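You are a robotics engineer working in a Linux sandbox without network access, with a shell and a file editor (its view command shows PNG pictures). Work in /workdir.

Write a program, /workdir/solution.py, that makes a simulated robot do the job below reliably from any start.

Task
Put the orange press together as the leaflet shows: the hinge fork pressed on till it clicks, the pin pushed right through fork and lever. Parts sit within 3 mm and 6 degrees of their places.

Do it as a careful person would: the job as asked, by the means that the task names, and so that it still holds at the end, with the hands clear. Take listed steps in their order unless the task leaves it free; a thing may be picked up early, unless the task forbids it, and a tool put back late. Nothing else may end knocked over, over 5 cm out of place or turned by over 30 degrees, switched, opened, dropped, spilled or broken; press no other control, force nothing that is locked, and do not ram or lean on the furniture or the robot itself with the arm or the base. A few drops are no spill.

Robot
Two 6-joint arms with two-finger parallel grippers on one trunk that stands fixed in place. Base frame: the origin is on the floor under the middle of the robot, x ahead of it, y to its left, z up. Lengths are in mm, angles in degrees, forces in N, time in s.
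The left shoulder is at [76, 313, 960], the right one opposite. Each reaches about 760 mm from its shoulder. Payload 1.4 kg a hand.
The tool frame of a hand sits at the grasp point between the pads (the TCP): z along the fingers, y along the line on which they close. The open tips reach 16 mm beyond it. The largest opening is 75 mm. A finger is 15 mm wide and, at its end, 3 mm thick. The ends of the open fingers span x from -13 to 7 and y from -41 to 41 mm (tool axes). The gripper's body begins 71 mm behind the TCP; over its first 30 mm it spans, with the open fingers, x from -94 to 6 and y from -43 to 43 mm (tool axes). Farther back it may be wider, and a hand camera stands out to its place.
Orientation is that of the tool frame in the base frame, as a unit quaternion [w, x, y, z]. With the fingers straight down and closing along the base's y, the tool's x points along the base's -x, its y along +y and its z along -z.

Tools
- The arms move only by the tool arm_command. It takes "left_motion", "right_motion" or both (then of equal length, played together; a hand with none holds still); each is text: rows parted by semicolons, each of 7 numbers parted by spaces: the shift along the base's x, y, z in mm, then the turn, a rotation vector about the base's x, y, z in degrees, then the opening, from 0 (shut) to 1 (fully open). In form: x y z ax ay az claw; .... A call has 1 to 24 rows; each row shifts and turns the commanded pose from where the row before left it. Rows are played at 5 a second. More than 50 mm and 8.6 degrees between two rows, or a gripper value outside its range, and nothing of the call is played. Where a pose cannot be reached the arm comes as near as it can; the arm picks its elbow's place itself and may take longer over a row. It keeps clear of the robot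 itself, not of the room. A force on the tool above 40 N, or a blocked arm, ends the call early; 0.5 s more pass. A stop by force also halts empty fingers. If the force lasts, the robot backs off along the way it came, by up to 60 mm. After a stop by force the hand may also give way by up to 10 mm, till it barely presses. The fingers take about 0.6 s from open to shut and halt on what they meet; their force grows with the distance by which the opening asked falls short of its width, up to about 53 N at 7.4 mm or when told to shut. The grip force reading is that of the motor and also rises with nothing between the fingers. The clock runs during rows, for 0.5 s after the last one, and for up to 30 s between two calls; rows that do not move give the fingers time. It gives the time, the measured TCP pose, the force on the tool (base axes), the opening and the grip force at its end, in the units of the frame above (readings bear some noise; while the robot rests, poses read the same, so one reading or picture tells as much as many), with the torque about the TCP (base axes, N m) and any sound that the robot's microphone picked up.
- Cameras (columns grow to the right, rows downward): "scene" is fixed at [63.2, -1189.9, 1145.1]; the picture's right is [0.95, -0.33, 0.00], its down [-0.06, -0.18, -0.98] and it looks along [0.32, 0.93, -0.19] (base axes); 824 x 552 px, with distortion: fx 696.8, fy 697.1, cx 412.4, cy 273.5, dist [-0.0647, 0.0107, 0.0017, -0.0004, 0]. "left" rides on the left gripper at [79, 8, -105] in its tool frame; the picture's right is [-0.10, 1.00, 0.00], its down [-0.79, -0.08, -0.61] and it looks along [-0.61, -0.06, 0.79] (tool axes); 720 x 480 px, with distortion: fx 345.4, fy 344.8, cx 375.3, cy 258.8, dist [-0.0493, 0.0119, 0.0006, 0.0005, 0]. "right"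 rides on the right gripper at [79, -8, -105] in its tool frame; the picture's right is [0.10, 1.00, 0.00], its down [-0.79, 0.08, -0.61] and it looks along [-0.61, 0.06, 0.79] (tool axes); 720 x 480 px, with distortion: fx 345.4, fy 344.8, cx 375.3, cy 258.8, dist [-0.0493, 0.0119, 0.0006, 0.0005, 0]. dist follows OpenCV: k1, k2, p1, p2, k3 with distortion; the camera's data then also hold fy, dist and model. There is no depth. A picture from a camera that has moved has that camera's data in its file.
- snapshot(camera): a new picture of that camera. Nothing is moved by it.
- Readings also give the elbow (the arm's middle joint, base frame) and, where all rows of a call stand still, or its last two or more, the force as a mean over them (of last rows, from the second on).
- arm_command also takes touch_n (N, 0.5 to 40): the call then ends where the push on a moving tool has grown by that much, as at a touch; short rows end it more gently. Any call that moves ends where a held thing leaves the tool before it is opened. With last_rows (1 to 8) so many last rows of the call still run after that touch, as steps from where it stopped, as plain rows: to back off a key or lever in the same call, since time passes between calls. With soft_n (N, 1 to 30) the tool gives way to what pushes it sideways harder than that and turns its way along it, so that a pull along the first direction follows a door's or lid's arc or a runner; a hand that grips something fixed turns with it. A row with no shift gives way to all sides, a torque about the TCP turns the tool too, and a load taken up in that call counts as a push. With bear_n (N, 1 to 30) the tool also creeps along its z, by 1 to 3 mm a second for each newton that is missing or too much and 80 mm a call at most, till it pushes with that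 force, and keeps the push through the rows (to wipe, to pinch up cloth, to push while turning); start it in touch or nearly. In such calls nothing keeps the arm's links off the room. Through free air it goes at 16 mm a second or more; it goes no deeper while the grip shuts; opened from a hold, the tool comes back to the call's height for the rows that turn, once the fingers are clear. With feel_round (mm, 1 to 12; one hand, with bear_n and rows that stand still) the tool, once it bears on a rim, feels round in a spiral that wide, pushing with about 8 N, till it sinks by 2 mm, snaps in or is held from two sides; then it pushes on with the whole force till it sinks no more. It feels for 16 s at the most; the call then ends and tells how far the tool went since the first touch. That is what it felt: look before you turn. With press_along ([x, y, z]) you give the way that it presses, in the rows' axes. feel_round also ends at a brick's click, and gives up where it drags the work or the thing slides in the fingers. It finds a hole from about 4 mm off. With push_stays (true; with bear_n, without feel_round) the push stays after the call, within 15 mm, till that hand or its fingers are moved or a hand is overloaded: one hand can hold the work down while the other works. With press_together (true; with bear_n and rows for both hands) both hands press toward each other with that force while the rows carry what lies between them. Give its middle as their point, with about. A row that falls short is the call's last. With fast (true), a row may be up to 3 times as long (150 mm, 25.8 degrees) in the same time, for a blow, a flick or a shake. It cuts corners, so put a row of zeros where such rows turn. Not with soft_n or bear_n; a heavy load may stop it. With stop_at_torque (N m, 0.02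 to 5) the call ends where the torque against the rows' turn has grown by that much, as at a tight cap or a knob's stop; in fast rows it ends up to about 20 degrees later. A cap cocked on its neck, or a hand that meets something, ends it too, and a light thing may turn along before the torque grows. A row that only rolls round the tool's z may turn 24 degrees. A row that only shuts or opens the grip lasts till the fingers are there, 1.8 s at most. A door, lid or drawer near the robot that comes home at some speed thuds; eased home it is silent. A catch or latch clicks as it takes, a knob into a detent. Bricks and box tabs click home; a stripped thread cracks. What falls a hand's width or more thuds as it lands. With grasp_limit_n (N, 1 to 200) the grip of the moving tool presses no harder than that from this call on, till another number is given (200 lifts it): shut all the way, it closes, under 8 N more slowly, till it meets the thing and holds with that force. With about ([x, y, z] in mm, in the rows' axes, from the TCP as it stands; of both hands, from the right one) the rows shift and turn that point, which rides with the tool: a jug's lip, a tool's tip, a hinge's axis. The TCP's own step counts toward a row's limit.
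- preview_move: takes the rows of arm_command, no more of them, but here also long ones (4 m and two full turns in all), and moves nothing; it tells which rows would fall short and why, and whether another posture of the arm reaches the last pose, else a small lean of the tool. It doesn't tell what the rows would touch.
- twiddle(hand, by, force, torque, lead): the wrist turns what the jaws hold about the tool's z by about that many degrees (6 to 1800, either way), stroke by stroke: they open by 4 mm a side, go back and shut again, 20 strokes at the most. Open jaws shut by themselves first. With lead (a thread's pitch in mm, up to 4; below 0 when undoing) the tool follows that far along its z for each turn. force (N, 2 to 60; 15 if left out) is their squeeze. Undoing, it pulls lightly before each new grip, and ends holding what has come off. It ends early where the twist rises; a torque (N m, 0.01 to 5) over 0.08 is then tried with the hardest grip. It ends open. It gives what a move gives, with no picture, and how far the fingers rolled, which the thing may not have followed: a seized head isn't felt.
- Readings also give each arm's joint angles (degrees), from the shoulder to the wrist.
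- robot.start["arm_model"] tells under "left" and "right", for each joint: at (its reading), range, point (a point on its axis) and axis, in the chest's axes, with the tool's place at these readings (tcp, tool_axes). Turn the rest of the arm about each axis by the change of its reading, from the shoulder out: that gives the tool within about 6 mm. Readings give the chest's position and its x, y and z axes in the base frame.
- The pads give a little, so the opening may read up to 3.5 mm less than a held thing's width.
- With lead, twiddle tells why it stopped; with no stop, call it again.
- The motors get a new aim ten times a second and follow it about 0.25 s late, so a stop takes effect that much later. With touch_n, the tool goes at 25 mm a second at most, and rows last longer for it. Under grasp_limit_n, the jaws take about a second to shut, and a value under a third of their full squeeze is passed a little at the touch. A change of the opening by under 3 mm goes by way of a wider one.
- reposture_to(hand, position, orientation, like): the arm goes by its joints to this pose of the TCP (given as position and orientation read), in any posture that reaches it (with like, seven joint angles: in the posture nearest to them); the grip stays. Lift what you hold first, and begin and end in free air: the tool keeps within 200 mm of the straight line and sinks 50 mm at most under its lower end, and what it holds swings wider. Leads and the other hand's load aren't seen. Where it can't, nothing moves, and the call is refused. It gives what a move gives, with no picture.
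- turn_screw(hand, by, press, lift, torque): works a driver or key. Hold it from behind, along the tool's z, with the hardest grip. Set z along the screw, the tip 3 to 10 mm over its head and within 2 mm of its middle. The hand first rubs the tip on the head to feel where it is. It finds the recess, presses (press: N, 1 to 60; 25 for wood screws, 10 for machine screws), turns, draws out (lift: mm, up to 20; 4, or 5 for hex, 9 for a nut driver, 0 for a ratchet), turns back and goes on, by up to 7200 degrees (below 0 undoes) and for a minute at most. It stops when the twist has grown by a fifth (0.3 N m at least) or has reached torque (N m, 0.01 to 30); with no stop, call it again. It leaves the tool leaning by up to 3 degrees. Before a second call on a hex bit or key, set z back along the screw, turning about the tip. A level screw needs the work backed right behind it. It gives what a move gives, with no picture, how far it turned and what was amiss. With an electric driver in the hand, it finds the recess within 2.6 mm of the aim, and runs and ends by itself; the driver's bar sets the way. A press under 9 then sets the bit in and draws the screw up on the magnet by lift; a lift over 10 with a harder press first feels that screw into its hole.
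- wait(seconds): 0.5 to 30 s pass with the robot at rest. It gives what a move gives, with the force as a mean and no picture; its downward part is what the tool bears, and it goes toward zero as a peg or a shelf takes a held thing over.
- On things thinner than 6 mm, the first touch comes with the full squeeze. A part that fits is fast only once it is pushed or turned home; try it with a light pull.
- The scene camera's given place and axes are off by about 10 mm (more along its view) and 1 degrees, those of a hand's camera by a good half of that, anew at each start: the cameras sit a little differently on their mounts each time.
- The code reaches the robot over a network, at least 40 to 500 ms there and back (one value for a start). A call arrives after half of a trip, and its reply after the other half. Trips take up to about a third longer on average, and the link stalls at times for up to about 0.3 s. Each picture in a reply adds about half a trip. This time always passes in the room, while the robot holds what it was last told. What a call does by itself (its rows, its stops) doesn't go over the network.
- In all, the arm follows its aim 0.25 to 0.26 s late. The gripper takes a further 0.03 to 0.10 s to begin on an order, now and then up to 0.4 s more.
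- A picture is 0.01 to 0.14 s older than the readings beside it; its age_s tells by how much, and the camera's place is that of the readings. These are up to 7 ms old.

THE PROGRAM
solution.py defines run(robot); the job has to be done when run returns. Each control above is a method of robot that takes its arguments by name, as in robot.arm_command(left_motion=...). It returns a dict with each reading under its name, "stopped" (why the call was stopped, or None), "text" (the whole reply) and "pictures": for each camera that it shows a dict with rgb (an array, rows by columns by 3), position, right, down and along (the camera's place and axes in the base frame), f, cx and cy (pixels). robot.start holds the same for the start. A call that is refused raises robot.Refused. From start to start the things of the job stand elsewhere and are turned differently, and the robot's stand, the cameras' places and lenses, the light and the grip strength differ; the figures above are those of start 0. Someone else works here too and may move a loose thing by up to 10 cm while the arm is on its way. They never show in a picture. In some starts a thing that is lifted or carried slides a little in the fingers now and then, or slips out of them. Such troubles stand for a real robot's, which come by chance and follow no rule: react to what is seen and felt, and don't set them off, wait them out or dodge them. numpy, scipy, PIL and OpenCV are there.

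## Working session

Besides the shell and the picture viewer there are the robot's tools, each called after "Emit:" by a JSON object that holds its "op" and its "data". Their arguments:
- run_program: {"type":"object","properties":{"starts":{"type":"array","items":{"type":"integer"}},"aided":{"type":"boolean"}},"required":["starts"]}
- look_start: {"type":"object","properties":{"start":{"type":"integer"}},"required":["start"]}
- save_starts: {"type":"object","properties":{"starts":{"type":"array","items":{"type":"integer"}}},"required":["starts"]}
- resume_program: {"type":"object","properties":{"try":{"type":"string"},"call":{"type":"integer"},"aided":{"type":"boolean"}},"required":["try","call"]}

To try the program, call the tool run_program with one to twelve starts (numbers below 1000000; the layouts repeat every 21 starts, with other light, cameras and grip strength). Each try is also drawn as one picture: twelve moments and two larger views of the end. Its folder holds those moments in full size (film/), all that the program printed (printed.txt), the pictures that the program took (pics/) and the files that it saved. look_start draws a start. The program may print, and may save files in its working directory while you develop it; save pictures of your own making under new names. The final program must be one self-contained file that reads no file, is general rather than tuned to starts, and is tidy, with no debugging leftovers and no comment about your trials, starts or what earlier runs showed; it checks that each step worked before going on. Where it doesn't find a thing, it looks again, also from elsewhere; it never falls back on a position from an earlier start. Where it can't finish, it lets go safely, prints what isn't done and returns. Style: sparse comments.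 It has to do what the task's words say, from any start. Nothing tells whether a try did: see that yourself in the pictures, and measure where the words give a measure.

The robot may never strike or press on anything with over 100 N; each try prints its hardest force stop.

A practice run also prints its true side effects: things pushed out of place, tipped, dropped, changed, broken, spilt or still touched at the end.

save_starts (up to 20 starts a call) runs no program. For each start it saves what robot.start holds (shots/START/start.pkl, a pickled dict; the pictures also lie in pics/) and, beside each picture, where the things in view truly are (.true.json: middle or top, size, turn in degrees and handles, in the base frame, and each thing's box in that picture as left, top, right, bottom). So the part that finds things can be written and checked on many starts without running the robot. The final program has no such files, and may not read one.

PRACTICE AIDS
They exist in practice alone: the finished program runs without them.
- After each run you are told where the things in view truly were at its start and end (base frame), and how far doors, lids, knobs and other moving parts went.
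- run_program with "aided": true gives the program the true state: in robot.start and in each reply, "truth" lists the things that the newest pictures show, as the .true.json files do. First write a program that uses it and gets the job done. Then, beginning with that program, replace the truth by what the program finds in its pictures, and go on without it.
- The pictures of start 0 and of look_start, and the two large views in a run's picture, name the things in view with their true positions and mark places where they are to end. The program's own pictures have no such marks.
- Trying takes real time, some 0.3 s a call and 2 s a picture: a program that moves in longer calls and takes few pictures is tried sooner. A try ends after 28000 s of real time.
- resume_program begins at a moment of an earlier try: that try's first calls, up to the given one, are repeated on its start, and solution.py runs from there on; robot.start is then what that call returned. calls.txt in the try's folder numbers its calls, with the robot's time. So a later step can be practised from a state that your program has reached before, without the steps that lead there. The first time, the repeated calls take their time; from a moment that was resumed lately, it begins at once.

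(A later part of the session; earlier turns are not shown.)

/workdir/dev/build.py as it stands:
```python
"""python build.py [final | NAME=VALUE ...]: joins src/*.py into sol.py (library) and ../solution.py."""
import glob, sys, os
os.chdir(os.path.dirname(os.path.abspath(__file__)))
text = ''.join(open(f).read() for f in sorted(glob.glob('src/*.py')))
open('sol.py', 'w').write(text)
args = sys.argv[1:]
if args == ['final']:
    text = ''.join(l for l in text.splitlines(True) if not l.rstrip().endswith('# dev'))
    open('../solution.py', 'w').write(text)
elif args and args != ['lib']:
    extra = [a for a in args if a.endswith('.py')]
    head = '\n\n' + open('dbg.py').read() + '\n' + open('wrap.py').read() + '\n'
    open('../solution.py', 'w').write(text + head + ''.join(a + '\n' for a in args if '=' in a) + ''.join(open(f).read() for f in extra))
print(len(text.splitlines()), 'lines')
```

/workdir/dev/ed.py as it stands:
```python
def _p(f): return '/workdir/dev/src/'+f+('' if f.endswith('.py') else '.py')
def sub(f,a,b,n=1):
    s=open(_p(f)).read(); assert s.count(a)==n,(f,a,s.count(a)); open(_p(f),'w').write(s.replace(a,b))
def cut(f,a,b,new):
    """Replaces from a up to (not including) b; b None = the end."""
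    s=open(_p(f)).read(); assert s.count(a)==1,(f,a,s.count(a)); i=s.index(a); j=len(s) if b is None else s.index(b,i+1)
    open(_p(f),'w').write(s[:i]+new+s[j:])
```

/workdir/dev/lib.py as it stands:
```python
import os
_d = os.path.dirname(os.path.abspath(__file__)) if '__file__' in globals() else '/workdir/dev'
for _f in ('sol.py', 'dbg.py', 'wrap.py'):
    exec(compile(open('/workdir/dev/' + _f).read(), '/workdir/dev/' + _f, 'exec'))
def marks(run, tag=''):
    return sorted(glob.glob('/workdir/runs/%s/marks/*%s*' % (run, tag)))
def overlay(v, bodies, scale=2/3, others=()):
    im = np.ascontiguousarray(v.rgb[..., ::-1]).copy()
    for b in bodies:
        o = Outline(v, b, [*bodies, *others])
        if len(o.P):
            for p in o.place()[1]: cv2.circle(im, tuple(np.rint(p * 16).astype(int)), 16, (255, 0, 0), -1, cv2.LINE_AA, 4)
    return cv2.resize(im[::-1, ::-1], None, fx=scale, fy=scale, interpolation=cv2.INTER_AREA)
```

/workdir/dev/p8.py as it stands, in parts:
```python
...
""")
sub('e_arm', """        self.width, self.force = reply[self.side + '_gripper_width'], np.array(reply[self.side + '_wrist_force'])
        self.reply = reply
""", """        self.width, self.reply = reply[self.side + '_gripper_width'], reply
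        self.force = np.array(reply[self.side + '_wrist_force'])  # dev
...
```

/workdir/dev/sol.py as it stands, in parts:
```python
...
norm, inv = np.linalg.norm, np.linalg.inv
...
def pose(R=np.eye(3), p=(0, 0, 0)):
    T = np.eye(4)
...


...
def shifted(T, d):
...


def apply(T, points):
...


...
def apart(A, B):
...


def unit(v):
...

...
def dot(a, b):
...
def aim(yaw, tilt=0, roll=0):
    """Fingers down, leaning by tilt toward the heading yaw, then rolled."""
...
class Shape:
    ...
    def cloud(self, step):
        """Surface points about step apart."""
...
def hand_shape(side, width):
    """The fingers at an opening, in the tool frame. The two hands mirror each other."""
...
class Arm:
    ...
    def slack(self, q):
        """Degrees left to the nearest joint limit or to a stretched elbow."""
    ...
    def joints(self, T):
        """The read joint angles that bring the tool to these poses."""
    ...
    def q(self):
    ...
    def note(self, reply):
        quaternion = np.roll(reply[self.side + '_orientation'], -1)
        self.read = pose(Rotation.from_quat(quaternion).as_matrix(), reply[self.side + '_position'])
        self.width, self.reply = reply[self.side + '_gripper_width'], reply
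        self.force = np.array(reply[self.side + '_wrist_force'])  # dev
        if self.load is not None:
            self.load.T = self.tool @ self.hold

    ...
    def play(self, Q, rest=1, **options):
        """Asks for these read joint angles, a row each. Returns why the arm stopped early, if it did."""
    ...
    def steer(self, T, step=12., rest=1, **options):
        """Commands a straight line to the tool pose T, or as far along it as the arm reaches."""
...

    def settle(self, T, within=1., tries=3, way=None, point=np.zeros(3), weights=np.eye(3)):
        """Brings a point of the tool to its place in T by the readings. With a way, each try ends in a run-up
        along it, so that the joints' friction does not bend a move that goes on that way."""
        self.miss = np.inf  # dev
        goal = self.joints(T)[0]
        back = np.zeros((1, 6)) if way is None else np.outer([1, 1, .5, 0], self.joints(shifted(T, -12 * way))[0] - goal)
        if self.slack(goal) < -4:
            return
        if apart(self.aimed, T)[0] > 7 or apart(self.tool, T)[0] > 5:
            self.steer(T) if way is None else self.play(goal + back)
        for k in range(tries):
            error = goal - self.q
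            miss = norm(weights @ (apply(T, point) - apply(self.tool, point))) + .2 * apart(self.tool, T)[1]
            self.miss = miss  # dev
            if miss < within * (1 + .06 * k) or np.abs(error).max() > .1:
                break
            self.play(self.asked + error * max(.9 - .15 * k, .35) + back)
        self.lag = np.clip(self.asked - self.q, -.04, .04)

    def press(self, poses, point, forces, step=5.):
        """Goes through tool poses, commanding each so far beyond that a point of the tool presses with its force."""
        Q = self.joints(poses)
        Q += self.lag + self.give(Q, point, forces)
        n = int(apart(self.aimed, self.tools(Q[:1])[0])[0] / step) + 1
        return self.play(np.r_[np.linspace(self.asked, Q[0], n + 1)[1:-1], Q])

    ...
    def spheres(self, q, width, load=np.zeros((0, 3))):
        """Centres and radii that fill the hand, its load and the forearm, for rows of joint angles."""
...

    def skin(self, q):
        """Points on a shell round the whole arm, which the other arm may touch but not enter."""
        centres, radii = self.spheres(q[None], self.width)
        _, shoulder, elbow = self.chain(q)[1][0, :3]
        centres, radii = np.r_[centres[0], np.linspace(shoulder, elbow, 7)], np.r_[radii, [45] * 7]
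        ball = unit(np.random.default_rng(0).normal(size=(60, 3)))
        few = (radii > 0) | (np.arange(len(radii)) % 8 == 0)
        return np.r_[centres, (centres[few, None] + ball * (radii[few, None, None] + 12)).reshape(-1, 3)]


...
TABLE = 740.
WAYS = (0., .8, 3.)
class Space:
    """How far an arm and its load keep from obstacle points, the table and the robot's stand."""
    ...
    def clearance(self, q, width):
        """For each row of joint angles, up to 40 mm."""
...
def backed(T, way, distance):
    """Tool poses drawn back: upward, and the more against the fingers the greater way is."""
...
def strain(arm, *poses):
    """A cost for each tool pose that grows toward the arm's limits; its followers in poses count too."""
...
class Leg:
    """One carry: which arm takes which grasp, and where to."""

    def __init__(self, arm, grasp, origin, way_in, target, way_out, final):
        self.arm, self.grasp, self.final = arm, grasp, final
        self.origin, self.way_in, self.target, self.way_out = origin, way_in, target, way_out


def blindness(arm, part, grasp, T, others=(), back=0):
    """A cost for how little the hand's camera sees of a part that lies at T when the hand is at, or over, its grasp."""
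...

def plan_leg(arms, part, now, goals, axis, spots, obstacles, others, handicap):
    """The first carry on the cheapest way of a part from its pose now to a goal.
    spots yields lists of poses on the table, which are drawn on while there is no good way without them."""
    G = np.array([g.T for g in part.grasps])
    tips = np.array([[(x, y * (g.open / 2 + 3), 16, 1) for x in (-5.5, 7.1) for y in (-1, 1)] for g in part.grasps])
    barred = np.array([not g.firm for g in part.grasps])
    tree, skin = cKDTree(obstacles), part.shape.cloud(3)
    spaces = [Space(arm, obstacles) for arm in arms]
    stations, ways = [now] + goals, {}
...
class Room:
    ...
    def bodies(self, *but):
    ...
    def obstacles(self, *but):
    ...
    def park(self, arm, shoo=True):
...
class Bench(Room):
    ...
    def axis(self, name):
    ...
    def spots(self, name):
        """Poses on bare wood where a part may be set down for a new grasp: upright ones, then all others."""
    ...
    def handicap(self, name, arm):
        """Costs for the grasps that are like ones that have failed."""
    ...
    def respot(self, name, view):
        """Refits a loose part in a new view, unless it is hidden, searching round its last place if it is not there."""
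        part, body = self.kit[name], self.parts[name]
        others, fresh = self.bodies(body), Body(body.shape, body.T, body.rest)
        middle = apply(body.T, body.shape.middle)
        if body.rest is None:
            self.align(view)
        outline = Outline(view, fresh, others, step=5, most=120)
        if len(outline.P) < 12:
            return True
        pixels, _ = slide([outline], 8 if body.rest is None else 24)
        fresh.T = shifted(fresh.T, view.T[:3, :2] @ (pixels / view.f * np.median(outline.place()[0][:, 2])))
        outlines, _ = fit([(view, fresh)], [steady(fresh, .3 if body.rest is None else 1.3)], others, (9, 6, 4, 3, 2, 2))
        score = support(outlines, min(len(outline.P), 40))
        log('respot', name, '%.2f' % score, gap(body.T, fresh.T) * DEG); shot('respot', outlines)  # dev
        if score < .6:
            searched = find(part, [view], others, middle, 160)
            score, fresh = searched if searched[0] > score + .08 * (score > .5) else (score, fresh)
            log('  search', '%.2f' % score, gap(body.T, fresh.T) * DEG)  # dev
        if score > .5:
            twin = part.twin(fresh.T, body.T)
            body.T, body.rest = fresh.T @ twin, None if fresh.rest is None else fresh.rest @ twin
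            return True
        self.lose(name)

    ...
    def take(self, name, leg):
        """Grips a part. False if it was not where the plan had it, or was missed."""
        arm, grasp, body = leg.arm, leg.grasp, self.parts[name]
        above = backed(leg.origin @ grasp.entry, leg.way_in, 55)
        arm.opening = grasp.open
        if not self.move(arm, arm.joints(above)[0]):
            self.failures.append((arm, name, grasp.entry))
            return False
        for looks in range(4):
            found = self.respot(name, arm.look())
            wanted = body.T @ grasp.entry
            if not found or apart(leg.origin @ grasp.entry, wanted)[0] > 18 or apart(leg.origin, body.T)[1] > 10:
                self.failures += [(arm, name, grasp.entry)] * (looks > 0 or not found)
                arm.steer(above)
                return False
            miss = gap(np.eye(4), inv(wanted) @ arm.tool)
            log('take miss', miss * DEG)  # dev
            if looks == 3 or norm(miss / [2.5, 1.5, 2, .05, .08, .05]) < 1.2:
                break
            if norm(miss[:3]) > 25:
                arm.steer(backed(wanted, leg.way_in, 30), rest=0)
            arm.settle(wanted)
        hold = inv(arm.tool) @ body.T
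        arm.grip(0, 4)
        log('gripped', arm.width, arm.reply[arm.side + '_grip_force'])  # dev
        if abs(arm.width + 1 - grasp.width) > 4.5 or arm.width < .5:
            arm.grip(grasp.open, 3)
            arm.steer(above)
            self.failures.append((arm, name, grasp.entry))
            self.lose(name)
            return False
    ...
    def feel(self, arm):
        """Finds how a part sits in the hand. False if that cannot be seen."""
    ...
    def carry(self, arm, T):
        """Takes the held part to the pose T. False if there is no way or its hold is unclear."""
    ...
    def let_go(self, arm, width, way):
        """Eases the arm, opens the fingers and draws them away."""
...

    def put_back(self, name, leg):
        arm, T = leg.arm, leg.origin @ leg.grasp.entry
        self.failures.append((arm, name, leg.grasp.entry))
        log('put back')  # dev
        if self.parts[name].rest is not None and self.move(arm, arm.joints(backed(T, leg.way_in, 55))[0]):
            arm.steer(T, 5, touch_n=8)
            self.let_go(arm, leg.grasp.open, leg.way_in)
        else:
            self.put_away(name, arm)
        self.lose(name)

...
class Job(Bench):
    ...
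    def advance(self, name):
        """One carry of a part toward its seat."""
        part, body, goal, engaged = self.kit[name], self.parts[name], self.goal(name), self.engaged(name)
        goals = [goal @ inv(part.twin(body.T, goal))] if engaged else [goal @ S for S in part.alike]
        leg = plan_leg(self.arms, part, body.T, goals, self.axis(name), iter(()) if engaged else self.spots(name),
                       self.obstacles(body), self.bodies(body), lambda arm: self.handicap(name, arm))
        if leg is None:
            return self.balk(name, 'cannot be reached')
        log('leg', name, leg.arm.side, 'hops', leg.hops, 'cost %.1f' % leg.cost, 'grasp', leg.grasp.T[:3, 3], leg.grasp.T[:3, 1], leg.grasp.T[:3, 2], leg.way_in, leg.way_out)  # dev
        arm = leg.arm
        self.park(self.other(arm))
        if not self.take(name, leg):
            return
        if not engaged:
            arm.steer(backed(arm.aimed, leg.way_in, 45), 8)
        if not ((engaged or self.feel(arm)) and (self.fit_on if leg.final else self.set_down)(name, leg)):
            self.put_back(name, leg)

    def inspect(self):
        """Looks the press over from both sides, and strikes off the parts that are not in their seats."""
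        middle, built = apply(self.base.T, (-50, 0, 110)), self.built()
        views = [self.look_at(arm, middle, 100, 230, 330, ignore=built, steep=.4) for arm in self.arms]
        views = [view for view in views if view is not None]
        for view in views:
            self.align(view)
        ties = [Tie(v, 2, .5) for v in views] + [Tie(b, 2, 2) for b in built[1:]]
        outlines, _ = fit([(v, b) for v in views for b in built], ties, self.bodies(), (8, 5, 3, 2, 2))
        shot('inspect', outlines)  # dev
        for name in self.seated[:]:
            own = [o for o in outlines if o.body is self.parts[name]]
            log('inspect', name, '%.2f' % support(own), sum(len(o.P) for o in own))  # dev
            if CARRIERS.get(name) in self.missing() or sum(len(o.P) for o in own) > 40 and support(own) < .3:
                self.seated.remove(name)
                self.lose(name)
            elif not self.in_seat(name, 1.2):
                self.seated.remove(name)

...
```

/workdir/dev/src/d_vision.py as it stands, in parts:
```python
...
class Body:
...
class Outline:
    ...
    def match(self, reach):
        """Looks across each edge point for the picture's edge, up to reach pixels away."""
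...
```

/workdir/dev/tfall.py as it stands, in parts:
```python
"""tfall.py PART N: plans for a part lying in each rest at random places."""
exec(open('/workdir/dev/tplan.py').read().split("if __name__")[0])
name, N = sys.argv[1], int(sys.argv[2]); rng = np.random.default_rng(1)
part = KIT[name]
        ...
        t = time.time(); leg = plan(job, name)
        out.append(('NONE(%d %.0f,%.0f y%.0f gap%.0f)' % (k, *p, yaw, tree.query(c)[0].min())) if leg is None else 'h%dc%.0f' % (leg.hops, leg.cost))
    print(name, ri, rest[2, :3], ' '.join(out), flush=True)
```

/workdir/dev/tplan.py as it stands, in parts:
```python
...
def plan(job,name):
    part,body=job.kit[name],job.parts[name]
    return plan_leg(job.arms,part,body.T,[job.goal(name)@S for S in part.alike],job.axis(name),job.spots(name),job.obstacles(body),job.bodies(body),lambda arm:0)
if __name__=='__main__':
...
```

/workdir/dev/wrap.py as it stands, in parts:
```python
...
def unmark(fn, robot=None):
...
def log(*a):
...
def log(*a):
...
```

```bash
cd /workdir/dev && grep -n -A28 'leg pin' ../runs/024_start140/log.txt | head -45 | cut -c1-170; for s in 161 182; do echo; grep -A12 'leg pin' ../runs/024_start$s/log.txt | head -32 | cut -c1-150; done; cat t2.py sh.py
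```

```text
211:[326 555s] leg pin right hops 2 cost 9.9 grasp [ 0.  23.5  8.2] [-1.  0.  0.] [ 0.  -0.2 -1. ] 0.8 0.0
212-[330 578s] respot pin 0.73 [-2.1  3.6 -0.5  0.3 -0.1 -1.8]
213-[330 578s] take miss [  6.8  -5.6 -58.    0.9   0.3  -0.8]
214-[336 584s] respot pin 0.82 [ 0.   0.2  0.8 -0.1  0.2  1.4]
215-[336 584s] take miss [ 0.1 -1.8 -0.2 -0.2 -0.7  1.4]
216-[339 586s] respot pin 0.81 [-0.3  0.8 -0.  -0.   0.1  0.2]
217-[339 586s] take miss [-0.4 -1.7 -0.6  0.3 -0.4  0.4]
218-[340 588s] gripped 6.9 55.0
219-[342 590s] feel 0.62 [ 3.6 -0.2 -0.1 -0.2 -3.8 -0.7]
220-[345 597s] feel 0.77 [ 0.3  0.2 -0.7  1.9 -0.5  0.8]
221-[347 600s] set down [ 0.7 -0.3  1.6  0.2 -0.3 -0. ]
222-[351 605s] respot pin 0.61 [-0.7 -2.1 -1.3 -0.  -0.   0.8]
223-[351 605s] seat? pin 75.8 [-70.3   0.  158.9] 137.2
224:[351 605s] leg pin right hops 1 cost 1.7 grasp [  0.  -17.6   8.3] [1. 0. 0.] [ 0.   0.3 -0.9] 0.0 0.8
225-[354 617s] respot pin 0.03 [-11.5 -10.1   1.2   0.    0.   -0.1]
226-[354 617s]   search 0.89 [-40.1  66.7   0.5  -0.1  -0.2   3.7]
227-[355 618s] seat? pin 153.2 [-55.1   0.  158.2] 140.8
228:[355 618s] leg pin right hops 1 cost 2.5 grasp [  0.  -20.8   7.2] [1. 0. 0.] [ 0.   0.6 -0.8] 0.0 3.0
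229-[357 622s] respot pin 0.70 [-0.8  1.9  0.6  0.3  0.3  0.6]
230-[357 622s] take miss [ 32.6   0.  -45.5  -0.4  -0.3   0.3]
231-[363 628s] respot pin 0.75 [ 0.7  0.1 -2.1  0.3 -0.2 -0.3]
232-[363 628s] take miss [ 2.1 -0.3 -4.7  0.5 -0.1  0.2]
233-[368 632s] respot pin 0.79 [-0.2 -0.1 -0.3 -0.  -0.1 -0. ]
234-[368 632s] take miss [ 2.1  0.3 -5.   0.3  0.1  0.5]
235-[373 636s] respot pin 0.77 [-0.3  0.2 -0.1  0.   0.   0. ]
236-[373 636s] take miss [ 2.1  0.5 -5.3  0.3  0.2  0.5]
237-[374 637s] stopped right stopped in row 1 (right hand): the force on the tool passed its limit at 40 N (the readings are from after the stop); the commanded pose is n
238-[375 638s] anchor True (0.3161598763054656, 0.36307765615786575)
239-[375 638s] gripped 28.3 0.1
240-[379 645s] seek pin 0.75 (array([ 258.5, -174. ,  749. ]), array([ 0., -0.,  1.]))
241-[381 650s] seek pin 0.66 (array([ 258.3, -174.5,  749.1]), array([0., 0., 1.]))
242-[381 650s] seat? pin 155.9 [-53.5   0.  157.2] 141.5
243:[381 650s] leg pin right hops 1 cost 2.9 grasp [  0.  -16.    8.2] [1. 0. 0.] [ 0.   0.2 -1. ] 0.0 0.8
244-[383 656s] respot pin 0.84 [ 1.9 -1.4 -0.4  0.1  0.  -0.2]
245-[383 656s] take miss [ 11.9  -0.6 -54.9   0.   -0.2  -0.3]
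246-[387 660s] respot pin 0.80 [-0.2 -0.1  0.7  0.2 -0.   0.2]
247-[387 660s] take miss [ 0.2  0.8  0.4 -0.  -0.   0.1]
248-[388 661s] gripped 19.6 55.0
249-[390 663s] feel 0.77 [-0.1 -0.2  0.7 -0.1 -0.  -0.5]
250-[393 676s] feel 0.85 [-0.3 -0.  -0.  -0.2  3.2 -0.1]
251-[394 676s] measure 0.99/50 0.00/0 0.92/6 0.98/101 0.99/34 0.89/111 0.82/141 0.85/163 [ 1.  -0.5 -0.5]
252-[394 676s] skid [0.2 0.  0.5] [0.2 0.  0.9]
253-[398 682s] measure 1.00/37 0.00/0 0.00/0 0.99/84 0.99/25 0.98/84 0.77/132 0.85/164 [-0.4  1.2 -0.1]
254-[398 682s] poised 0.4 3.8 [ 1.   0.  -1.1] 0.3
255-[401 686s] measure 1.00/36 0.00/0 0.00/0 0.98/83 0.99/26 0.96/90 0.79/140 0.85/160 [ 0.4 -0.1 -0.1]

[350 638s] leg pin right hops 2 cost 9.8 grasp [ 0.  23.5  8.2] [-1.  0.  0.] [ 0.  -0.2 -1. ] 0.8 0.0
[353 661s] respot pin 0.76 [-2.9  0.6 -0.   0.  -0.1 -1. ]
[353 661s] take miss [  4.8  -3.7 -53.8  -0.2   0.1  -0.1]
[359 667s] respot pin 0.91 [-0.2  0.9  0.5 -0.1 -0.4  1.4]
[359 667s] take miss [-1.  -1.6 -0.5 -0.3  0.4  1.3]
[363 671s] respot pin 0.90 [-0.3  0.6 -0.1  0.2  0.1  0.1]
[363 671s] take miss [-1.3 -1.5 -0.8  0.4  0.1  0.2]
[367 675s] respot pin 0.86 [-0.3  0.3 -0.3  0.1 -0.  -0.1]
[367 675s] take miss [-1.3 -1.5 -0.8  0.5 -0.3 -0.3]
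[368 678s] gripped 6.9 55.4
[370 680s] feel 0.74 [ 3.5 -0.2  0.9 -1.9 -4.6 -0.5]
[373 687s] feel 0.73 [-0.1  0.  -0.6  1.6  1.3  0.8]
[377 693s] set down [ 1.   1.4  0.2  0.1 -0.2 -0.1]
--
[381 698s] leg pin right hops 1 cost 1.7 grasp [  0.  -16.    8.2] [1. 0. 0.] [ 0.   0.2 -1. ] 0.0 0.8
[384 711s] respot pin 0.81 [ 0.1 -1.7  0.4  0.1  0.   0.1]
[384 711s] take miss [ 12.8  -0.  -53.5  -0.1  -0.5  -0.1]
[388 715s] respot pin 0.78 [-0.5  0.1  0.7 -0.  -0.1  0.1]
[388 715s] take miss [ 0.3  0.7  0.2 -0.2 -0.1  0.4]
[389 718s] gripped 19.8 55.0
[391 720s] feel 0.82 [-0.4  0.2  0.7  0.8 -0.4  0.2]
[394 731s] feel 0.86 [ 0.2 -0.2 -0.1 -0.5 -0.3  0. ]
[397 737s] measure 1.00/44 0.00/0 0.86/14 0.96/128 0.99/46 0.90/107 0.78/176 0.88/148 0.88/63 0.88/23 0.85/113 0.88/196 0.00/0 0.86/112 0.63/286 0.83/
[397 737s] skid [0.1 0.  0.5] [0.2 0.  0.8]
[404 748s] measure 1.00/38 0.00/0 0.95/11 0.95/120 0.99/31 0.94/121 0.72/164 0.86/150 0.87/63 0.94/22 0.86/112 0.89/207 0.00/0 0.87/99 0.63/283 0.69/3
[404 748s] poised 0.5 3.3 [0.6 0.  0.4] 1.1
[408 753s] measure 1.00/41 0.00/0 0.93/12 0.95/123 0.99/31 0.91/118 0.67/179 0.86/150 0.88/62 0.91/22 0.87/110 0.90/209 0.00/0 0.85/103 0.64/282 0.71/

[356 579s] leg pin right hops 2 cost 9.9 grasp [ 0.  23.5  8.2] [-1.  0.  0.] [ 0.  -0.2 -1. ] 0.8 0.0
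[360 602s] respot pin 0.76 [-1.4  3.  -0.3  0.2 -0.3 -2.4]
[360 602s] take miss [  4.2  -3.8 -59.    0.4   0.7  -2.4]
[366 608s] respot pin 0.65 [ 0.2  0.4  0.2 -0.2  0.1 -0.1]
[366 608s] take miss [-0.9 -0.9 -0.8 -0.1 -0.2 -0.2]
[367 610s] gripped 6.7 54.5
[369 612s] feel 0.70 [ 4.1 -0.2  2.5 -1.6  0.1 -0.7]
[372 620s] feel 0.82 [ 0.4  0.1 -0.9  1.1 -0.7  0.4]
[375 624s] set down [ 1.6  0.1 -0.9  0.2 -0.3 -0.2]
[379 628s] respot pin 0.66 [ 1.7 -0.8 -1.3 -0.1 -0.1 -1.4]
[379 628s] seat? pin 74.8 [-64.4   0.  160. ] 134.4
[379 628s] leg pin right hops 1 cost 1.8 grasp [  0.  -17.6   8.3] [1. 0. 0.] [ 0.   0.3 -0.9] 0.0 0.8
[382 640s] respot pin 0.47 [-0.1 -1.9 -0.   0.1  0.2 -1.1]
[382 640s]   search 0.48 [-0.4 -1.3  1.1  0.1  0.2  1.2]
[385 646s] seek pin 0.49 (array([ 299.7, -243.6,  748.8]), array([-0.,  0.,  1.]))
[387 652s] seek pin 0.64 (array([ 300.6, -244. ,  748.7]), array([0., 0., 1.]))
[387 652s] seat? pin 76.2 [-67.4   0.  158.9] 138.2
[387 652s] leg pin right hops 1 cost 2.4 grasp [  0.  -17.5   9. ] [-1.  0.  0.] [ 0.   0.5 -0.9] 0.0 0.8
[389 659s] respot pin 0.88 [ 1.   2.8 -0.6  0.2  0.1 -2.5]
[389 659s] take miss [-24.1  -2.7 -53.8  -0.9   0.6  -2.3]
[395 665s] respot pin 0.76 [-0.5 -0.9  0.3 -0.3 -0.2  0.1]
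[395 665s] take miss [ 0.4 -2.2 -1.   0.4 -0.1 -0.1]
[400 669s] respot pin 0.76 [0.6 0.1 0.1 0.  0.1 0. ]
[400 669s] take miss [ 0.4  0.2 -0.8  0.2  0.2 -0.1]
[401 671s] gripped 19.5 54.8
[403 673s] feel 0.92 [-0.5 -0.   0.6  0.2  0.1  0.3]
[406 684s] feel 0.82 [ 0.2 -0.  -0.3  0.1 -0.3 -0.4]
[407 684s] measure 0.98/234 0.97/48 0.96/99 0.80/159 0.00/0 0.93/15 0.67/236 0.81/79 [-0.4 -0.3 -0.3]
[407 684s] skid [0.1 0.  0.5] [0.1 0.  0.7]
[411 691s] measure 0.98/243 0.98/49 0.93/107 0.77/181 0.00/0 0.97/15 0.67/257 0.80/79 [ 0.  -0.1 -0.4]
import pickle,sys,numpy as np
C=pickle.load(open('/workdir/runs/%s/calls.pkl'%sys.argv[1],'rb'))
for i in range(int(sys.argv[2]),min(int(sys.argv[3]),len(C))):
    k,kw,r=C[i]
    if k=='snapshot': continue
    side='left' if 'left_motion' in kw or kw.get('hand')=='left' else 'right'
    rows=kw.get(side+'_motion','')
    tot=np.sum([[float(x) for x in row.split()] for row in rows.split(';')],0)[:6].round(1) if rows else ''
    t=r['text']
    notes=[l for l in t.split('\n') if not any(l.startswith(p) for p in ('time','left_','right_','chest'))]
    print(i+1,k,side,len(rows.split(';')),tot,r[side+'_position'],r[side+'_joint angles'],r[side+'_wrist_force'],' '.join(notes)[:260])
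import sys,glob,cv2,numpy as np
run=sys.argv[1]; lo,hi=int(sys.argv[2]),int(sys.argv[3]); size=int(sys.argv[4]) if len(sys.argv)>4 else 350
tiles=[]
for f in sorted(glob.glob('/workdir/runs/%s/shots/*'%run)):
    if lo<=int(f.split('/')[-1].split('_')[0])<=hi:
        im=cv2.imread(f); tiles+=[cv2.resize(im[:,k:k+400],(size,size),interpolation=cv2.INTER_AREA) for k in range(0,im.shape[1],400)]
cols=min(1400//size,len(tiles))
while len(tiles)%cols: tiles.append(tiles[0]*0)
cv2.imwrite('/tmp/a.png',np.vstack([np.hstack(tiles[i:i+cols]) for i in range(0,len(tiles),cols)]))
```

```bash
cd /workdir/dev && python t2.py 024_start140 356 377 | cut -c1-200; python sh.py 024_start140 357 373 450
```

```text
358 arm_command right 3 [ -0.6   1.9 -24.7   0.2   0.3   0.6] [266.2, -199.8, 790.2] [-10.7, 27.4, 0.0, 144.6, 19.8, 50.8, 69.2] [-1.8, -0.6, 1.8] right joints allow a turn about the tool's z of: [40.
359 arm_command right 4 [ -0.1   0.  -30.1   0.    0.    0. ] [265.0, -198.5, 761.6] [-10.5, 35.1, 0.0, 144.4, 12.2, 50.8, 69.6] [-0.8, -0.6, 4.6] right joints allow a turn about the tool's z of: [40.
360 arm_command right 2 [ 0.6  1.4 -3.1  0.3 -0.1  0.1] [265.7, -198.6, 762.5] [-10.8, 35.6, 0.0, 143.8, 13.0, 50.1, 69.1] [-3.2, -3.7, 10.5] right joints allow a turn about the tool's z of: [40.0, -2
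361 arm_command right 2 [ 0.   1.3 -3.1 -0.4 -0.3  0.1] [266.1, -198.6, 762.1] [-10.8, 35.6, 0.0, 143.8, 12.8, 50.1, 69.1] [-3.4, -3.1, 16.4] right joints allow a turn about the tool's z of: [40.0, -2
362 arm_command right 2 [-0.2  1.  -2.2 -0.3 -0.2  0.1] [266.2, -198.4, 761.0] [-10.6, 35.5, 0.0, 144.0, 12.3, 50.5, 69.5] [-3.3, -6.2, 20.3] right joints allow a turn about the tool's z of: [40.0, -2
364 arm_command right 2 [ 0.1 -3.7  6.3  0.7  0.4 -0.6] [266.0, -199.2, 762.0] [-10.9, 35.5, 0.0, 143.9, 12.8, 50.3, 69.2] [-0.6, -1.2, 7.4] right joints allow a turn about the tool's z of: [40.0, -20
365 arm_command right 2 [ 0.2  2.  -5.2  0.  -0.5  0. ] [266.6, -198.8, 761.5] [-10.8, 35.6, 0.0, 143.9, 12.5, 50.3, 69.3] [-2.0, -3.4, 17.2] right joints allow a turn about the tool's z of: [40.0, -2
366 arm_command right 2 [-0.4  1.4 -3.9  0.  -0.3  0.1] [266.9, -198.7, 761.2] [-10.8, 35.6, 0.0, 144.0, 12.1, 50.3, 69.6] [-1.4, -6.1, 24.4] right joints allow a turn about the tool's z of: [40.0, -2
367 arm_command right 2 [-0.5  1.1 -3.   0.  -0.2  0.2] [266.8, -198.6, 761.2] [-10.7, 35.8, 0.0, 144.0, 12.1, 50.2, 69.6] [-3.0, -6.9, 31.7] right joints allow a turn about the tool's z of: [40.0, -2
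369 arm_command right 3 [ 0.6 -4.7 11.8 -0.1  1.  -0.2] [266.7, -199.0, 762.3] [-10.9, 35.5, 0.0, 144.0, 12.7, 50.2, 69.3] [-0.1, -0.8, 6.9] right joints allow a turn about the tool's z of: [40.0, -20
370 arm_command right 2 [-0.6  1.7 -5.8 -0.  -0.5  0.2] [266.7, -199.0, 761.7] [-10.8, 35.6, 0.0, 143.9, 12.4, 50.2, 69.3] [-2.0, -3.7, 19.5] right joints allow a turn about the tool's z of: [40.0, -2
371 arm_command right 2 [-0.6  1.4 -4.3 -0.  -0.4  0.2] [266.6, -198.8, 761.4] [-10.8, 35.7, 0.0, 143.9, 12.3, 50.2, 69.4] [-1.7, -6.7, 26.4] right joints allow a turn about the tool's z of: [40.0, -2
372 arm_command right 2 [-0.4  1.  -3.2 -0.1 -0.3  0.1] [266.5, -198.7, 761.2] [-10.8, 35.8, 0.0, 144.0, 12.1, 50.1, 69.5] [-0.6, -8.8, 32.8] right joints allow a turn about the tool's z of: [40.0, -2
374 arm_command right 4 [0. 0. 0. 0. 0. 0.] [266.6, -198.2, 764.6] [-10.9, 35.3, 0.0, 143.8, 13.4, 49.7, 69.8] [0.1, -1.2, 1.0] right joints allow a turn about the tool's z of: [40.0, -200.0] stops so
375 reposture_to right 1  [266.9, -198.3, 764.5] [-10.9, 35.3, 0.0, 143.9, 13.1, 49.7, 69.7] [0.8, 0.3, -0.8] stops so far: 1, the hardest at 40 N
376 arm_command right 3 [0. 0. 0. 0. 0. 0.] [266.2, -198.3, 764.3] [-11.0, 35.3, 0.0, 144.1, 12.9, 49.7, 69.7] [1.0, 0.1, 0.1] right joints allow a turn about the tool's z of: [40.0, -210.0] stops so 
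377 arm_command right 6 [-0.1 -0.7 48.4 -1.  -1.2  0.4] [266.5, -198.8, 812.7] [-10.7, 21.5, 0.0, 144.8, 24.9, 50.2, 69.9] [0.1, 0.3, -0.9] right joints allow a turn about the tool's z of: [40.0, -210
```

View /tmp/a.png

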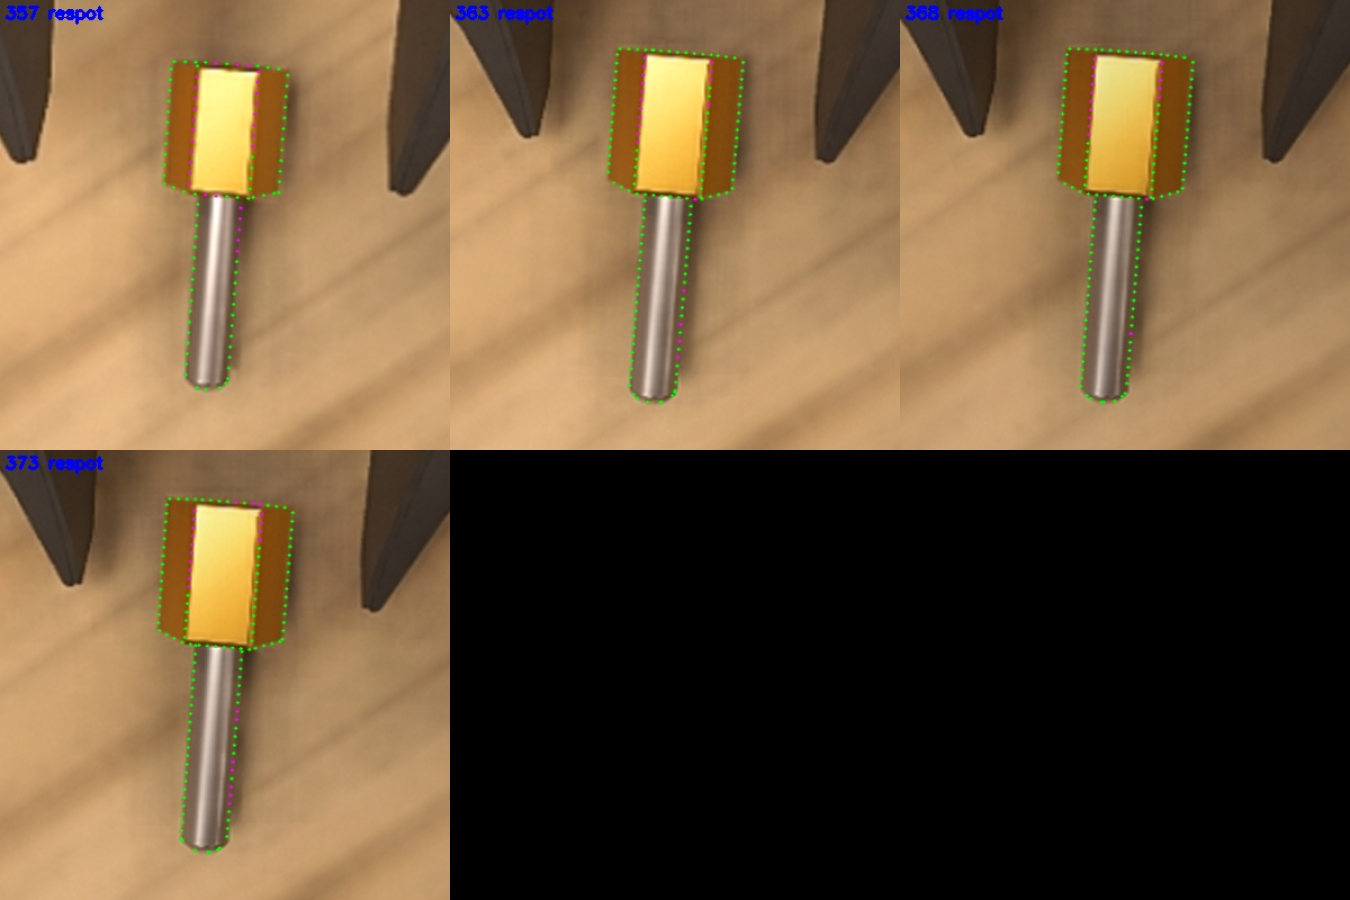

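```bash
cd /workdir/dev && cat > t20.py <<'EOF'
exec(open('/workdir/dev/lib.py').read())
run='024_start140'
job=unmark(marks(run,'plan_pin')[2]); C=pickle.load(open(f'/workdir/runs/{run}/calls.pkl','rb'))
a=job.arms[1]; a.bias=np.eye(4)
for i in (359,361,367,372,374, 386,387):
    r=C[i-1][2]
    if 'right_position' not in r: continue
    a.note(r); T=a.tool
    V=apply(T,hand_shape('right',round(a.width)).V); k=V[:,2].argmin()
    c,rad=a.spheres(a.q[None],a.width); c=c[0]
    st=np.hypot(np.maximum(c[:,0]-162,0),np.maximum(c[:,2]-855,0))-rad
    print(i,T[:3,3],'x',T[:3,0],'z',T[:3,2],'low',V[k],apply(inv(T),V[k]),'stand',st.min().round(1),apply(inv(T),c[st.argmin()]),c[st.argmin()],rad[st.argmin()],a.force)
print(job.parts['pin'].T)
EOF
python t20.py
```

```text
359 [ 259.4 -204.8  759.3] x [-0.1  0.8  0.6] z [-0.1  0.6 -0.8] low [ 284.2 -196.6  743.4] [-5.5 25.5 16. ] stand 54.1 [  5.7 -46.  -50. ] [ 216.1 -236.3  801.6] 0.0 [-0.8 -0.6  4.6]
361 [ 260.5 -204.9  759.9] x [-0.1  0.8  0.7] z [-0.1  0.6 -0.8] low [ 285.4 -196.5  744. ] [-5.5 25.5 16. ] stand 55.3 [  5.7 -46.  -50. ] [ 217.3 -236.8  801.8] 0.0 [-3.4 -3.1 16.4]
367 [ 261.2 -204.9  758.9] x [-0.1  0.8  0.6] z [-0.1  0.6 -0.8] low [ 286.1 -196.7  743.1] [-5.5 25.5 16. ] stand 55.6 [-10. -28. -87.] [ 238.6 -270.9  818.8] 21.0 [-3.  -6.9 31.7]
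372 [ 260.9 -205.   758.9] x [-0.1  0.8  0.6] z [-0.1  0.6 -0.8] low [ 285.8 -196.8  743.1] [-5.5 25.5 16. ] stand 55.2 [-10. -28. -87.] [ 238.2 -271.1  818.6] 21.0 [-0.6 -8.8 32.8]
374 [ 261.1 -204.4  762.3] x [-0.   0.8  0.7] z [-0.1  0.7 -0.8] low [ 277.3 -196.9  746.4] [-5.5 17.  16. ] stand 55.6 [-10. -28. -87.] [ 238.6 -270.8  821.9] 21.0 [ 0.1 -1.2  1. ]
386 [ 262.8 -198.8  757.3] x [-0.1  1.   0.2] z [-0.   0.2 -1. ] low [ 238.1 -203.5  740.5] [ -5.5 -25.   16. ] stand 53.9 [-10. -28. -87.] [ 236.9 -226.2  841.2] 21.0 [-0.3  0.   1. ]
[[   1.    -0.1   -0.   259.2]
 [   0.1    1.     0.  -184.4]
 [   0.    -0.     1.   748.2]
 [   0.     0.     0.     1. ]]
```

```bash
cd /workdir/dev && cat > t21.py <<'EOF'
import pickle,glob,re,numpy as np,sys
F=[];P=[]
for d in sorted(glob.glob('/workdir/runs/02[234]_*')):
    C=pickle.load(open(d+'/calls.pkl','rb')); L=open(d+'/log.txt').read().split('\n')
    for l in L:
        m=re.match(r'\[(\d+) \d+s\] (take miss|poised|set down)',l)
        if not m: continue
        i=int(m[1])-1
        while C[i][0]!='arm_command': i-=1
        side='left' if 'left_motion' in C[i][1] else 'right'
        f=np.array(C[i][2][side+'_wrist_force'])
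        if m[2]=='take miss':
            F.append(np.linalg.norm(f))
            if F[-1]>7: print(d[-12:],l[:80],f)
        elif m[2]=='poised': P.append(np.linalg.norm(f))
print(np.percentile(F,[50,90,97,99]),len(F),np.percentile(P,[50,90,97,99,100]))
EOF
python t21.py
```

```text
/022_start20 [381 796s] take miss [ 5.7  0.5 -5.3  2.3  0.4 -2.3] [-5.8  6.9 11.7]
/023_start47 [369 602s] take miss [ 4.2 -1.2 -3.5 -0.3  0.5 -0.5] [-3.1  1.4  6.2]
/023_start47 [374 606s] take miss [ 4.  -2.5 -3.1 -0.   0.5 -0.7] [-1.5  1.1  9.1]
/023_start47 [379 611s] take miss [ 4.4 -1.8 -3.4  0.2  0.4 -0.1] [-0.1  1.9  7.8]
024_start140 [363 628s] take miss [ 2.1 -0.3 -4.7  0.5 -0.1  0.2] [-3.3 -6.2 20.3]
024_start140 [368 632s] take miss [ 2.1  0.3 -5.   0.3  0.1  0.5] [-3.  -6.9 31.7]
024_start140 [373 636s] take miss [ 2.1  0.5 -5.3  0.3  0.2  0.5] [-0.6 -8.8 32.8]
024_start161 [131 270s] take miss [-33.8   3.2 -42.9   0.5  -0.5  -0.4] [-7.4 -3.5  0.2]
[1.20623203 2.51992063 4.9968477  8.39736047] 482 [1.5280698  3.72706317 5.41772065 6.51799488 8.08517161]
```

```bash
cd /workdir/dev && cat > p9.py <<'EOF'
from ed import *
sub('f_plan', '''    """One carry: which arm takes which grasp, and where to."""

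    def __init__(self, arm, grasp, origin, way_in, target, way_out, final):
        self.arm, self.grasp, self.final = arm, grasp, final
''', '''    """One carry: which arm takes which grasp, and where to. Where it ends in the air, the leg onward takes over."""

    def __init__(self, arm, grasp, origin, way_in, target, way_out, final, onward):
        self.arm, self.grasp, self.final, self.onward = arm, grasp, final, onward
''')
cut('f_plan', "def plan_leg(", None, '''class Planner:
    """Finds the cheapest way of a part from its pose now to a goal, with stops on the table or from hand to hand.
    C holds the cost of each arm's grasps (columns) at the stations (rows): the start, the goals, then the stops."""

    def __init__(self, arms, part, now, goals, axis, obstacles, others, handicap):
        self.arms, self.part, self.axis, self.others = arms, part, axis, others
        self.holds = [(arm, grasp) for arm in arms for grasp in part.grasps]
        self.hold_cost = np.concatenate([np.array([g.cost for g in part.grasps]) + handicap(arm) for arm in arms])
        self.spaces = {arm: Space(arm, obstacles) for arm in arms}
        self.stations, self.first_stop, self.takers, self.ways = [now] + goals, 1 + len(goals), {}, {}
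        self.C = np.vstack([self.costs([now], [g.entry for g in part.grasps]), self.costs(goals, at_goal=True)])

    def costs(self, poses, frames=None, at_goal=False, flattest=-.25):
        grasps = self.part.grasps
        T = np.array(poses)[:, None] @ np.array(frames or [g.T for g in grasps])
        tips = np.array([[(x, y * (g.open / 2 + 3), 16, 1) for x in (-5.5, 7.1) for y in (-1, 1)] for g in grasps])
        ground = np.array([[min(apply(P, self.part.shape.V)[:, 2].min(), TABLE)] for P in poses])
        good = (T[..., 2, 2] < flattest) & (dot(T[:, :, None, 2], tips).min(2) > ground - 1.5)
        good &= [g.firm or not at_goal for g in grasps]
        T, rows = T[good], np.full((len(self.arms), *good.shape), np.inf, np.float32)
        more = [shifted(T, -self.axis * (self.part.travel + 10))] if at_goal else []
        for row, arm in zip(rows, self.arms) if len(T) else ():
            row[good] = strain(arm, T, backed(T, .8, 50), *more) + 2 * (1 + T[:, 2, 2]) + np.maximum(T[:, 2, 2] + .6, 0) * 6
        return np.hstack(rows)

    def add_stops(self, poses, flattest=-.25):
        for k in range(0, len(poses), 60):
            some = np.array(poses[k:k + 60])
            distance = norm(some[:, :3, 3] - self.stations[0][:3, 3], axis=1).astype(np.float32)
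            self.C = np.vstack([self.C, self.costs(some, flattest=flattest) + distance[:, None] / 400])
        self.stations += poses

    def add_handovers(self, n=1200):
        """Adds stops in the air between the arms, each with the hold by which the part is taken over there."""
        rng, first, poses = np.random.default_rng(0), len(self.C), []
        firm = [k for k, (_, grasp) in enumerate(self.holds) if grasp.firm and grasp.cost < 1 and grasp.T[2, 2] < -.6]
        for column in rng.choice(firm, n):
            arm, grasp = self.holds[column]
            yaw, tilt, roll, x, y, z = rng.uniform([10, 20, -110, 300, -150, 880], [100, 90, 110, 450, 150, 980])
            T = pose(aim(-arm.sign * yaw, tilt, roll), (x, y, z))
            if strain(arm, T) < .5:
                self.takers[first + len(poses)] = column
                poses.append(T @ inv(grasp.T))
        self.add_stops(poses, .2)
        palms = apply_all(np.array([grasp.T for _, grasp in self.holds]), [(0, 0, 0), (-44, 0, -110)])
        for station, column in self.takers.items():
            free = (norm(palms - palms[column], axis=2) > [35, 140]).all(1) & [a is not self.holds[column][0] for a, _ in self.holds]
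            self.C[station, ~free & (np.arange(len(free)) != column)] = np.inf

    def check(self, station, column):
        """The best way to come or go at a station, and what its tightness costs."""
        (arm, grasp), part, P = self.holds[column], self.part, self.stations[station]
        T, at_goal = P @ (grasp.T if station else grasp.entry), 0 < station < self.first_stop
        space, own, room, options = self.spaces[arm], Space(arm, apply(P, part.shape.cloud(3))), 40, []
        if station >= self.first_stop and space.tree.query(apply(P, part.shape.cloud(12)))[0].min() < 25:
            self.C[station] = np.inf
            return 0, np.inf
        steps = (5, 14, 25, 40, 55)
        if at_goal:
            q = arm.joints(np.array([shifted(T, -self.axis * d) for d in np.linspace(3, part.travel + 10, 6)]))
            room = space.clearance(q, grasp.width).min()
        elif self.takers.get(station, column) != column:
            taker, hold = self.holds[self.takers[station]]
            coming = taker.joints(np.array([backed(P @ hold.T, WAYS[-1], d) for d in steps[::2]]))
            going = arm.joints(np.array([backed(T, WAYS[-1], d) for d in steps[::2]]))
            room = Space(arm, np.vstack([taker.skin(q, hold.open) for q in coming])).clearance(going, grasp.open).min() - 3
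        for way in WAYS[-1:] if station in self.takers else WAYS:
            q = arm.joints(np.array([backed(T, way, d) for d in steps]))
            if arm.slack(q).min() > 2:
                width = grasp.width + 10 if station else grasp.open
                least = min(room, space.clearance(q, width).min(), own.clearance(q, grasp.open).min() + 2)
                options.append((max(8 - least, 0) / 3 + way / 10 if least > 1.5 else np.inf, way))
        cost, way = min(options, default=(np.inf, 0))
        if cost < np.inf and not at_goal:
            cost += sum(blindness(arm, part, grasp, P, self.others, back) * k for back, k in ((0, 1), (55, .4)))
        return way, cost

    def cheapest(self):
        """The cells of C where the carries of the cheapest route begin and end, and its cost."""
        C, first, hold_cost = self.C, self.first_stop, self.hold_cost.astype(np.float32)
        onward, tables = C[1:first].min(0) + hold_cost, [(C[1:first].argmin(0) + 1, None)]
        totals, (air, taken) = [C[0] + onward], np.array([*self.takers.items()], int).reshape(-1, 2).T
        for _ in range(2 if len(C) > first else 0):
            leave = C[first:] + onward
            leave[air - first] = np.inf
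            leave[air - first, taken] = C[air, taken] + onward[taken]
            through = C[first:] + leave.min(1)[:, None]
            onward = through.min(0) + hold_cost + 5
            tables.append((through.argmin(0) + first, leave.argmin(1)))
            totals.append(C[0] + onward)
        hops, column = np.unravel_index(np.argmin(totals), np.shape(totals))
        route, station = [], 0
        for target, next_column in tables[hops::-1]:
            route += [(station, column), (target[column], column)]
            station = target[column]
            column = column if next_column is None else next_column[station - first]
        return route, np.min(totals)

    def leg(self, route):
        (origin, column), (target, _) = route[:2]
        return Leg(*self.holds[column], self.stations[origin], self.ways[route[0]], self.stations[target], self.ways[route[1]],
                   target < self.first_stop, self.leg(route[2:]) if target in self.takers else None)

    def first_leg(self, spots):
        """spots yields lists of poses on the table, which are drawn on while there is no good way without them."""
        bearable = 7
        for _ in range(1500):
            route, cost = self.cheapest()
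            more = next(spots, None) if cost > bearable and self.C[0].min() < np.inf else None
            fresh = [cell for cell in route if cell not in self.ways]
            if more is not None:
                self.add_stops(more)
                bearable = 40
            elif cost > bearable == 40 and self.C[0].min() < np.inf and not self.takers:
                self.add_handovers()
            elif cost == np.inf:
                return None
            elif not fresh:
                Leg.cost, Leg.hops = cost, len(route) // 2  # dev
                return self.leg(route)
            else:
                for cell in fresh:
                    self.ways[cell], extra = self.check(*cell)
                    self.C[cell] += extra
                for cell in self.ways:
                    self.C[cell] -= .02
''')
sub('f_plan', "palms = apply_all(np.array([grasp.T for _, grasp in self.holds]), [(0, 0, 0), (-44, 0, -110)])", "palms = np.array([apply(grasp.T, [(0, 0, 0), (-44, 0, -110)]) for _, grasp in self.holds])")
sub('f_plan', """            free = (norm(palms - palms[column], axis=2) > [35, 140]).all(1) & [a is not self.holds[column][0] for a, _ in self.holds]
            self.C[station, ~free & (np.arange(len(free)) != column)] = np.inf
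""", """            barred = (norm(palms - palms[column], axis=2) < [35, 140]).any(1) | (sides == sides[column])
            barred[column] = False
            self.C[station, barred] = np.inf
""")
sub('f_plan', """        for station, column in self.takers.items():
""", """        sides = np.array([arm.sign for arm, _ in self.holds])
        for station, column in self.takers.items():
""")
sub('e_arm', '''    def skin(self, q):''', '''    def skin(self, q, width=None):''')
sub('e_arm', "centres, radii = self.spheres(q[None], self.width)", "centres, radii = self.spheres(q[None], width or self.width)")
sub('j_job', """        leg = plan_leg(self.arms, part, body.T, goals, self.axis(name), iter(()) if engaged else self.spots(name),
                       self.obstacles(body), self.bodies(body), lambda arm: self.handicap(name, arm))
""", """        planner = Planner(self.arms, part, body.T, goals, self.axis(name), self.obstacles(body), self.bodies(body),
                          lambda arm: self.handicap(name, arm))
        leg = planner.first_leg(iter(()) if engaged else self.spots(name))
""")
cut('j_job', """        if not ((engaged or self.feel(arm))""", "    def inspect(self)", """        held = engaged or self.feel(arm)
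        if held and leg.onward is not None:
            held = self.hand_over(name, leg)
            leg = leg.onward if held else leg
        if not (held and (self.fit_on if leg.final else self.set_down)(name, leg)):
            self.put_back(name, leg)

""")
sub('i_parts', """    def put_back(self, name, leg):""", '''    def hand_over(self, name, leg):
        """Holds a part out until the other hand has it."""
        giver, body = leg.arm, self.parts[name]
        rest, body.rest = body.rest, None
        if not (self.carry(giver, leg.target) and self.take(name, leg.onward)):
            self.parts[name], body.T, body.rest = body, giver.tool @ giver.hold, rest
            return False
        self.let_go(giver, leg.grasp.open, leg.way_out)
        self.park(giver)
        self.feel(leg.onward.arm)
        return True

    def put_back(self, name, leg):''')
sub('i_parts', """        others, fresh = self.bodies(body), Body(body.shape, body.T, body.rest)
        middle = apply(body.T, body.shape.middle)
""", """        others = self.bodies(body) + [Body(arm.fingers, arm.tool) for arm in self.arms if arm.load is body]
        middle, fresh = apply(body.T, body.shape.middle), Body(body.shape, body.T, body.rest)
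""")
# a blocked hand
cut('e_arm', "    def settle(self", "    def press(self", '''    def settle(self, T, within=1., tries=3, way=None, point=np.zeros(3), weights=np.eye(3)):
        """Brings a point of the tool to its place in T by the readings; False if it is blocked. With a way, each try
        ends in a run-up along it, so that the joints' friction does not bend a move that goes on that way."""
        self.miss = np.inf  # dev
        goal = self.joints(T)[0]
        back = np.zeros((1, 6)) if way is None else np.outer([1, 1, .5, 0], self.joints(shifted(T, -12 * way))[0] - goal)
        if self.slack(goal) < -4:
            return False
        if apart(self.aimed, T)[0] > 7 or apart(self.tool, T)[0] > 5:
            self.steer(T) if way is None else self.play(goal + back)
        for k in range(tries):
            error, ahead = goal - self.q, apply(T, point) - apply(self.tool, point)
            miss = norm(weights @ ahead) + .2 * apart(self.tool, T)[1]
            self.miss = miss  # dev
            if miss < within * (1 + .06 * k) or np.abs(error).max() > .1:
                break
            self.play(self.asked + error * max(.9 - .15 * k, .35) + back)
            if way is None and self.force @ unit(ahead) < -9:
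                log('blocked', ahead, self.force)  # dev
                self.steer(self.tool)
                return False
        self.lag = np.clip(self.asked - self.q, -.04, .04)
        return True

''')
sub('e_arm', """        self.width, self.reply = reply[self.side + '_gripper_width'], reply
        self.force = np.array(reply[self.side + '_wrist_force'])  # dev
""", """        self.width, self.force = reply[self.side + '_gripper_width'], np.array(reply[self.side + '_wrist_force'])
        self.reply = reply
""")
sub('i_parts', """        for looks in range(4):
""", """        free = True
        for looks in range(4):
""")
sub('i_parts', "if looks == 3 or norm(miss", "if looks == 3 or not free or norm(miss")
sub('i_parts', "            arm.settle(wanted)\n", "            free = arm.settle(wanted)\n")
EOF
python p9.py && python build.py lib && python - <<'EOF'
import re
s=open('/workdir/dev/tplan.py').read()
s=s.replace("plan_leg(job.arms,part,body.T,[job.goal(name)@S for S in part.alike],job.axis(name),job.spots(name),job.obstacles(body),job.bodies(body),lambda arm:0)","Planner(job.arms,part,body.T,[job.goal(name)@S for S in part.alike],job.axis(name),job.obstacles(body),job.bodies(body),lambda arm:0).first_leg(job.spots(name))")
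open('/workdir/dev/tplan.py','w').write(s)
s=open('/workdir/dev/tfall.py').read()
s=s.replace("'h%dc%.0f' % (leg.hops, leg.cost))","'h%d%sc%.0f/%.0fs' % (leg.hops, 'H' * (leg.onward is not None), leg.cost, time.time() - t))")
open('/workdir/dev/tfall.py','w').write(s)
EOF
python tplan.py 0 14 3 & python tfall.py lever 8 123; wait
```

```text
2138 lines
14 [ 392.8 -194.2] | sle r h1 c1 4s | rin r h1 c2 2s | fun l h1 c1 1s | str l h1 c1 3s | for r h1 c3 1s | lev l h2 c6 4s | pin r h2 c10 7s
3 [ 465.  -110.5] | sle r h1 c2 3s | rin r h1 c3 0s | fun l h1 c0 0s | str l h1 c1 2s | for r h1 c2 1s | lev r h1 c1 0s | pin r h2 c7 3s
lever 1 [-0.   0.8 -0.5] h3Hc47/13s h3Hc44/17s h3Hc19/12s h3Hc23/9s h2Hc14/11s h3Hc20/12s h3Hc24/11s h3Hc47/13s
lever 2 [-0.  -0.8 -0.5] h2Hc33/19s h2Hc18/13s h2Hc15/11s h2Hc16/12s h2Hc18/12s h3Hc24/11s h3Hc44/17s h3Hc24/11s
lever 3 [-0.1  0.  -1. ] h3Hc23/11s h3Hc25/11s NONE(10 584,96 y290 gap8) NONE(5 539,117 y7 gap46) h3Hc50/11s h3Hc19/17s h3Hc23/9s h3Hc27/9s
```

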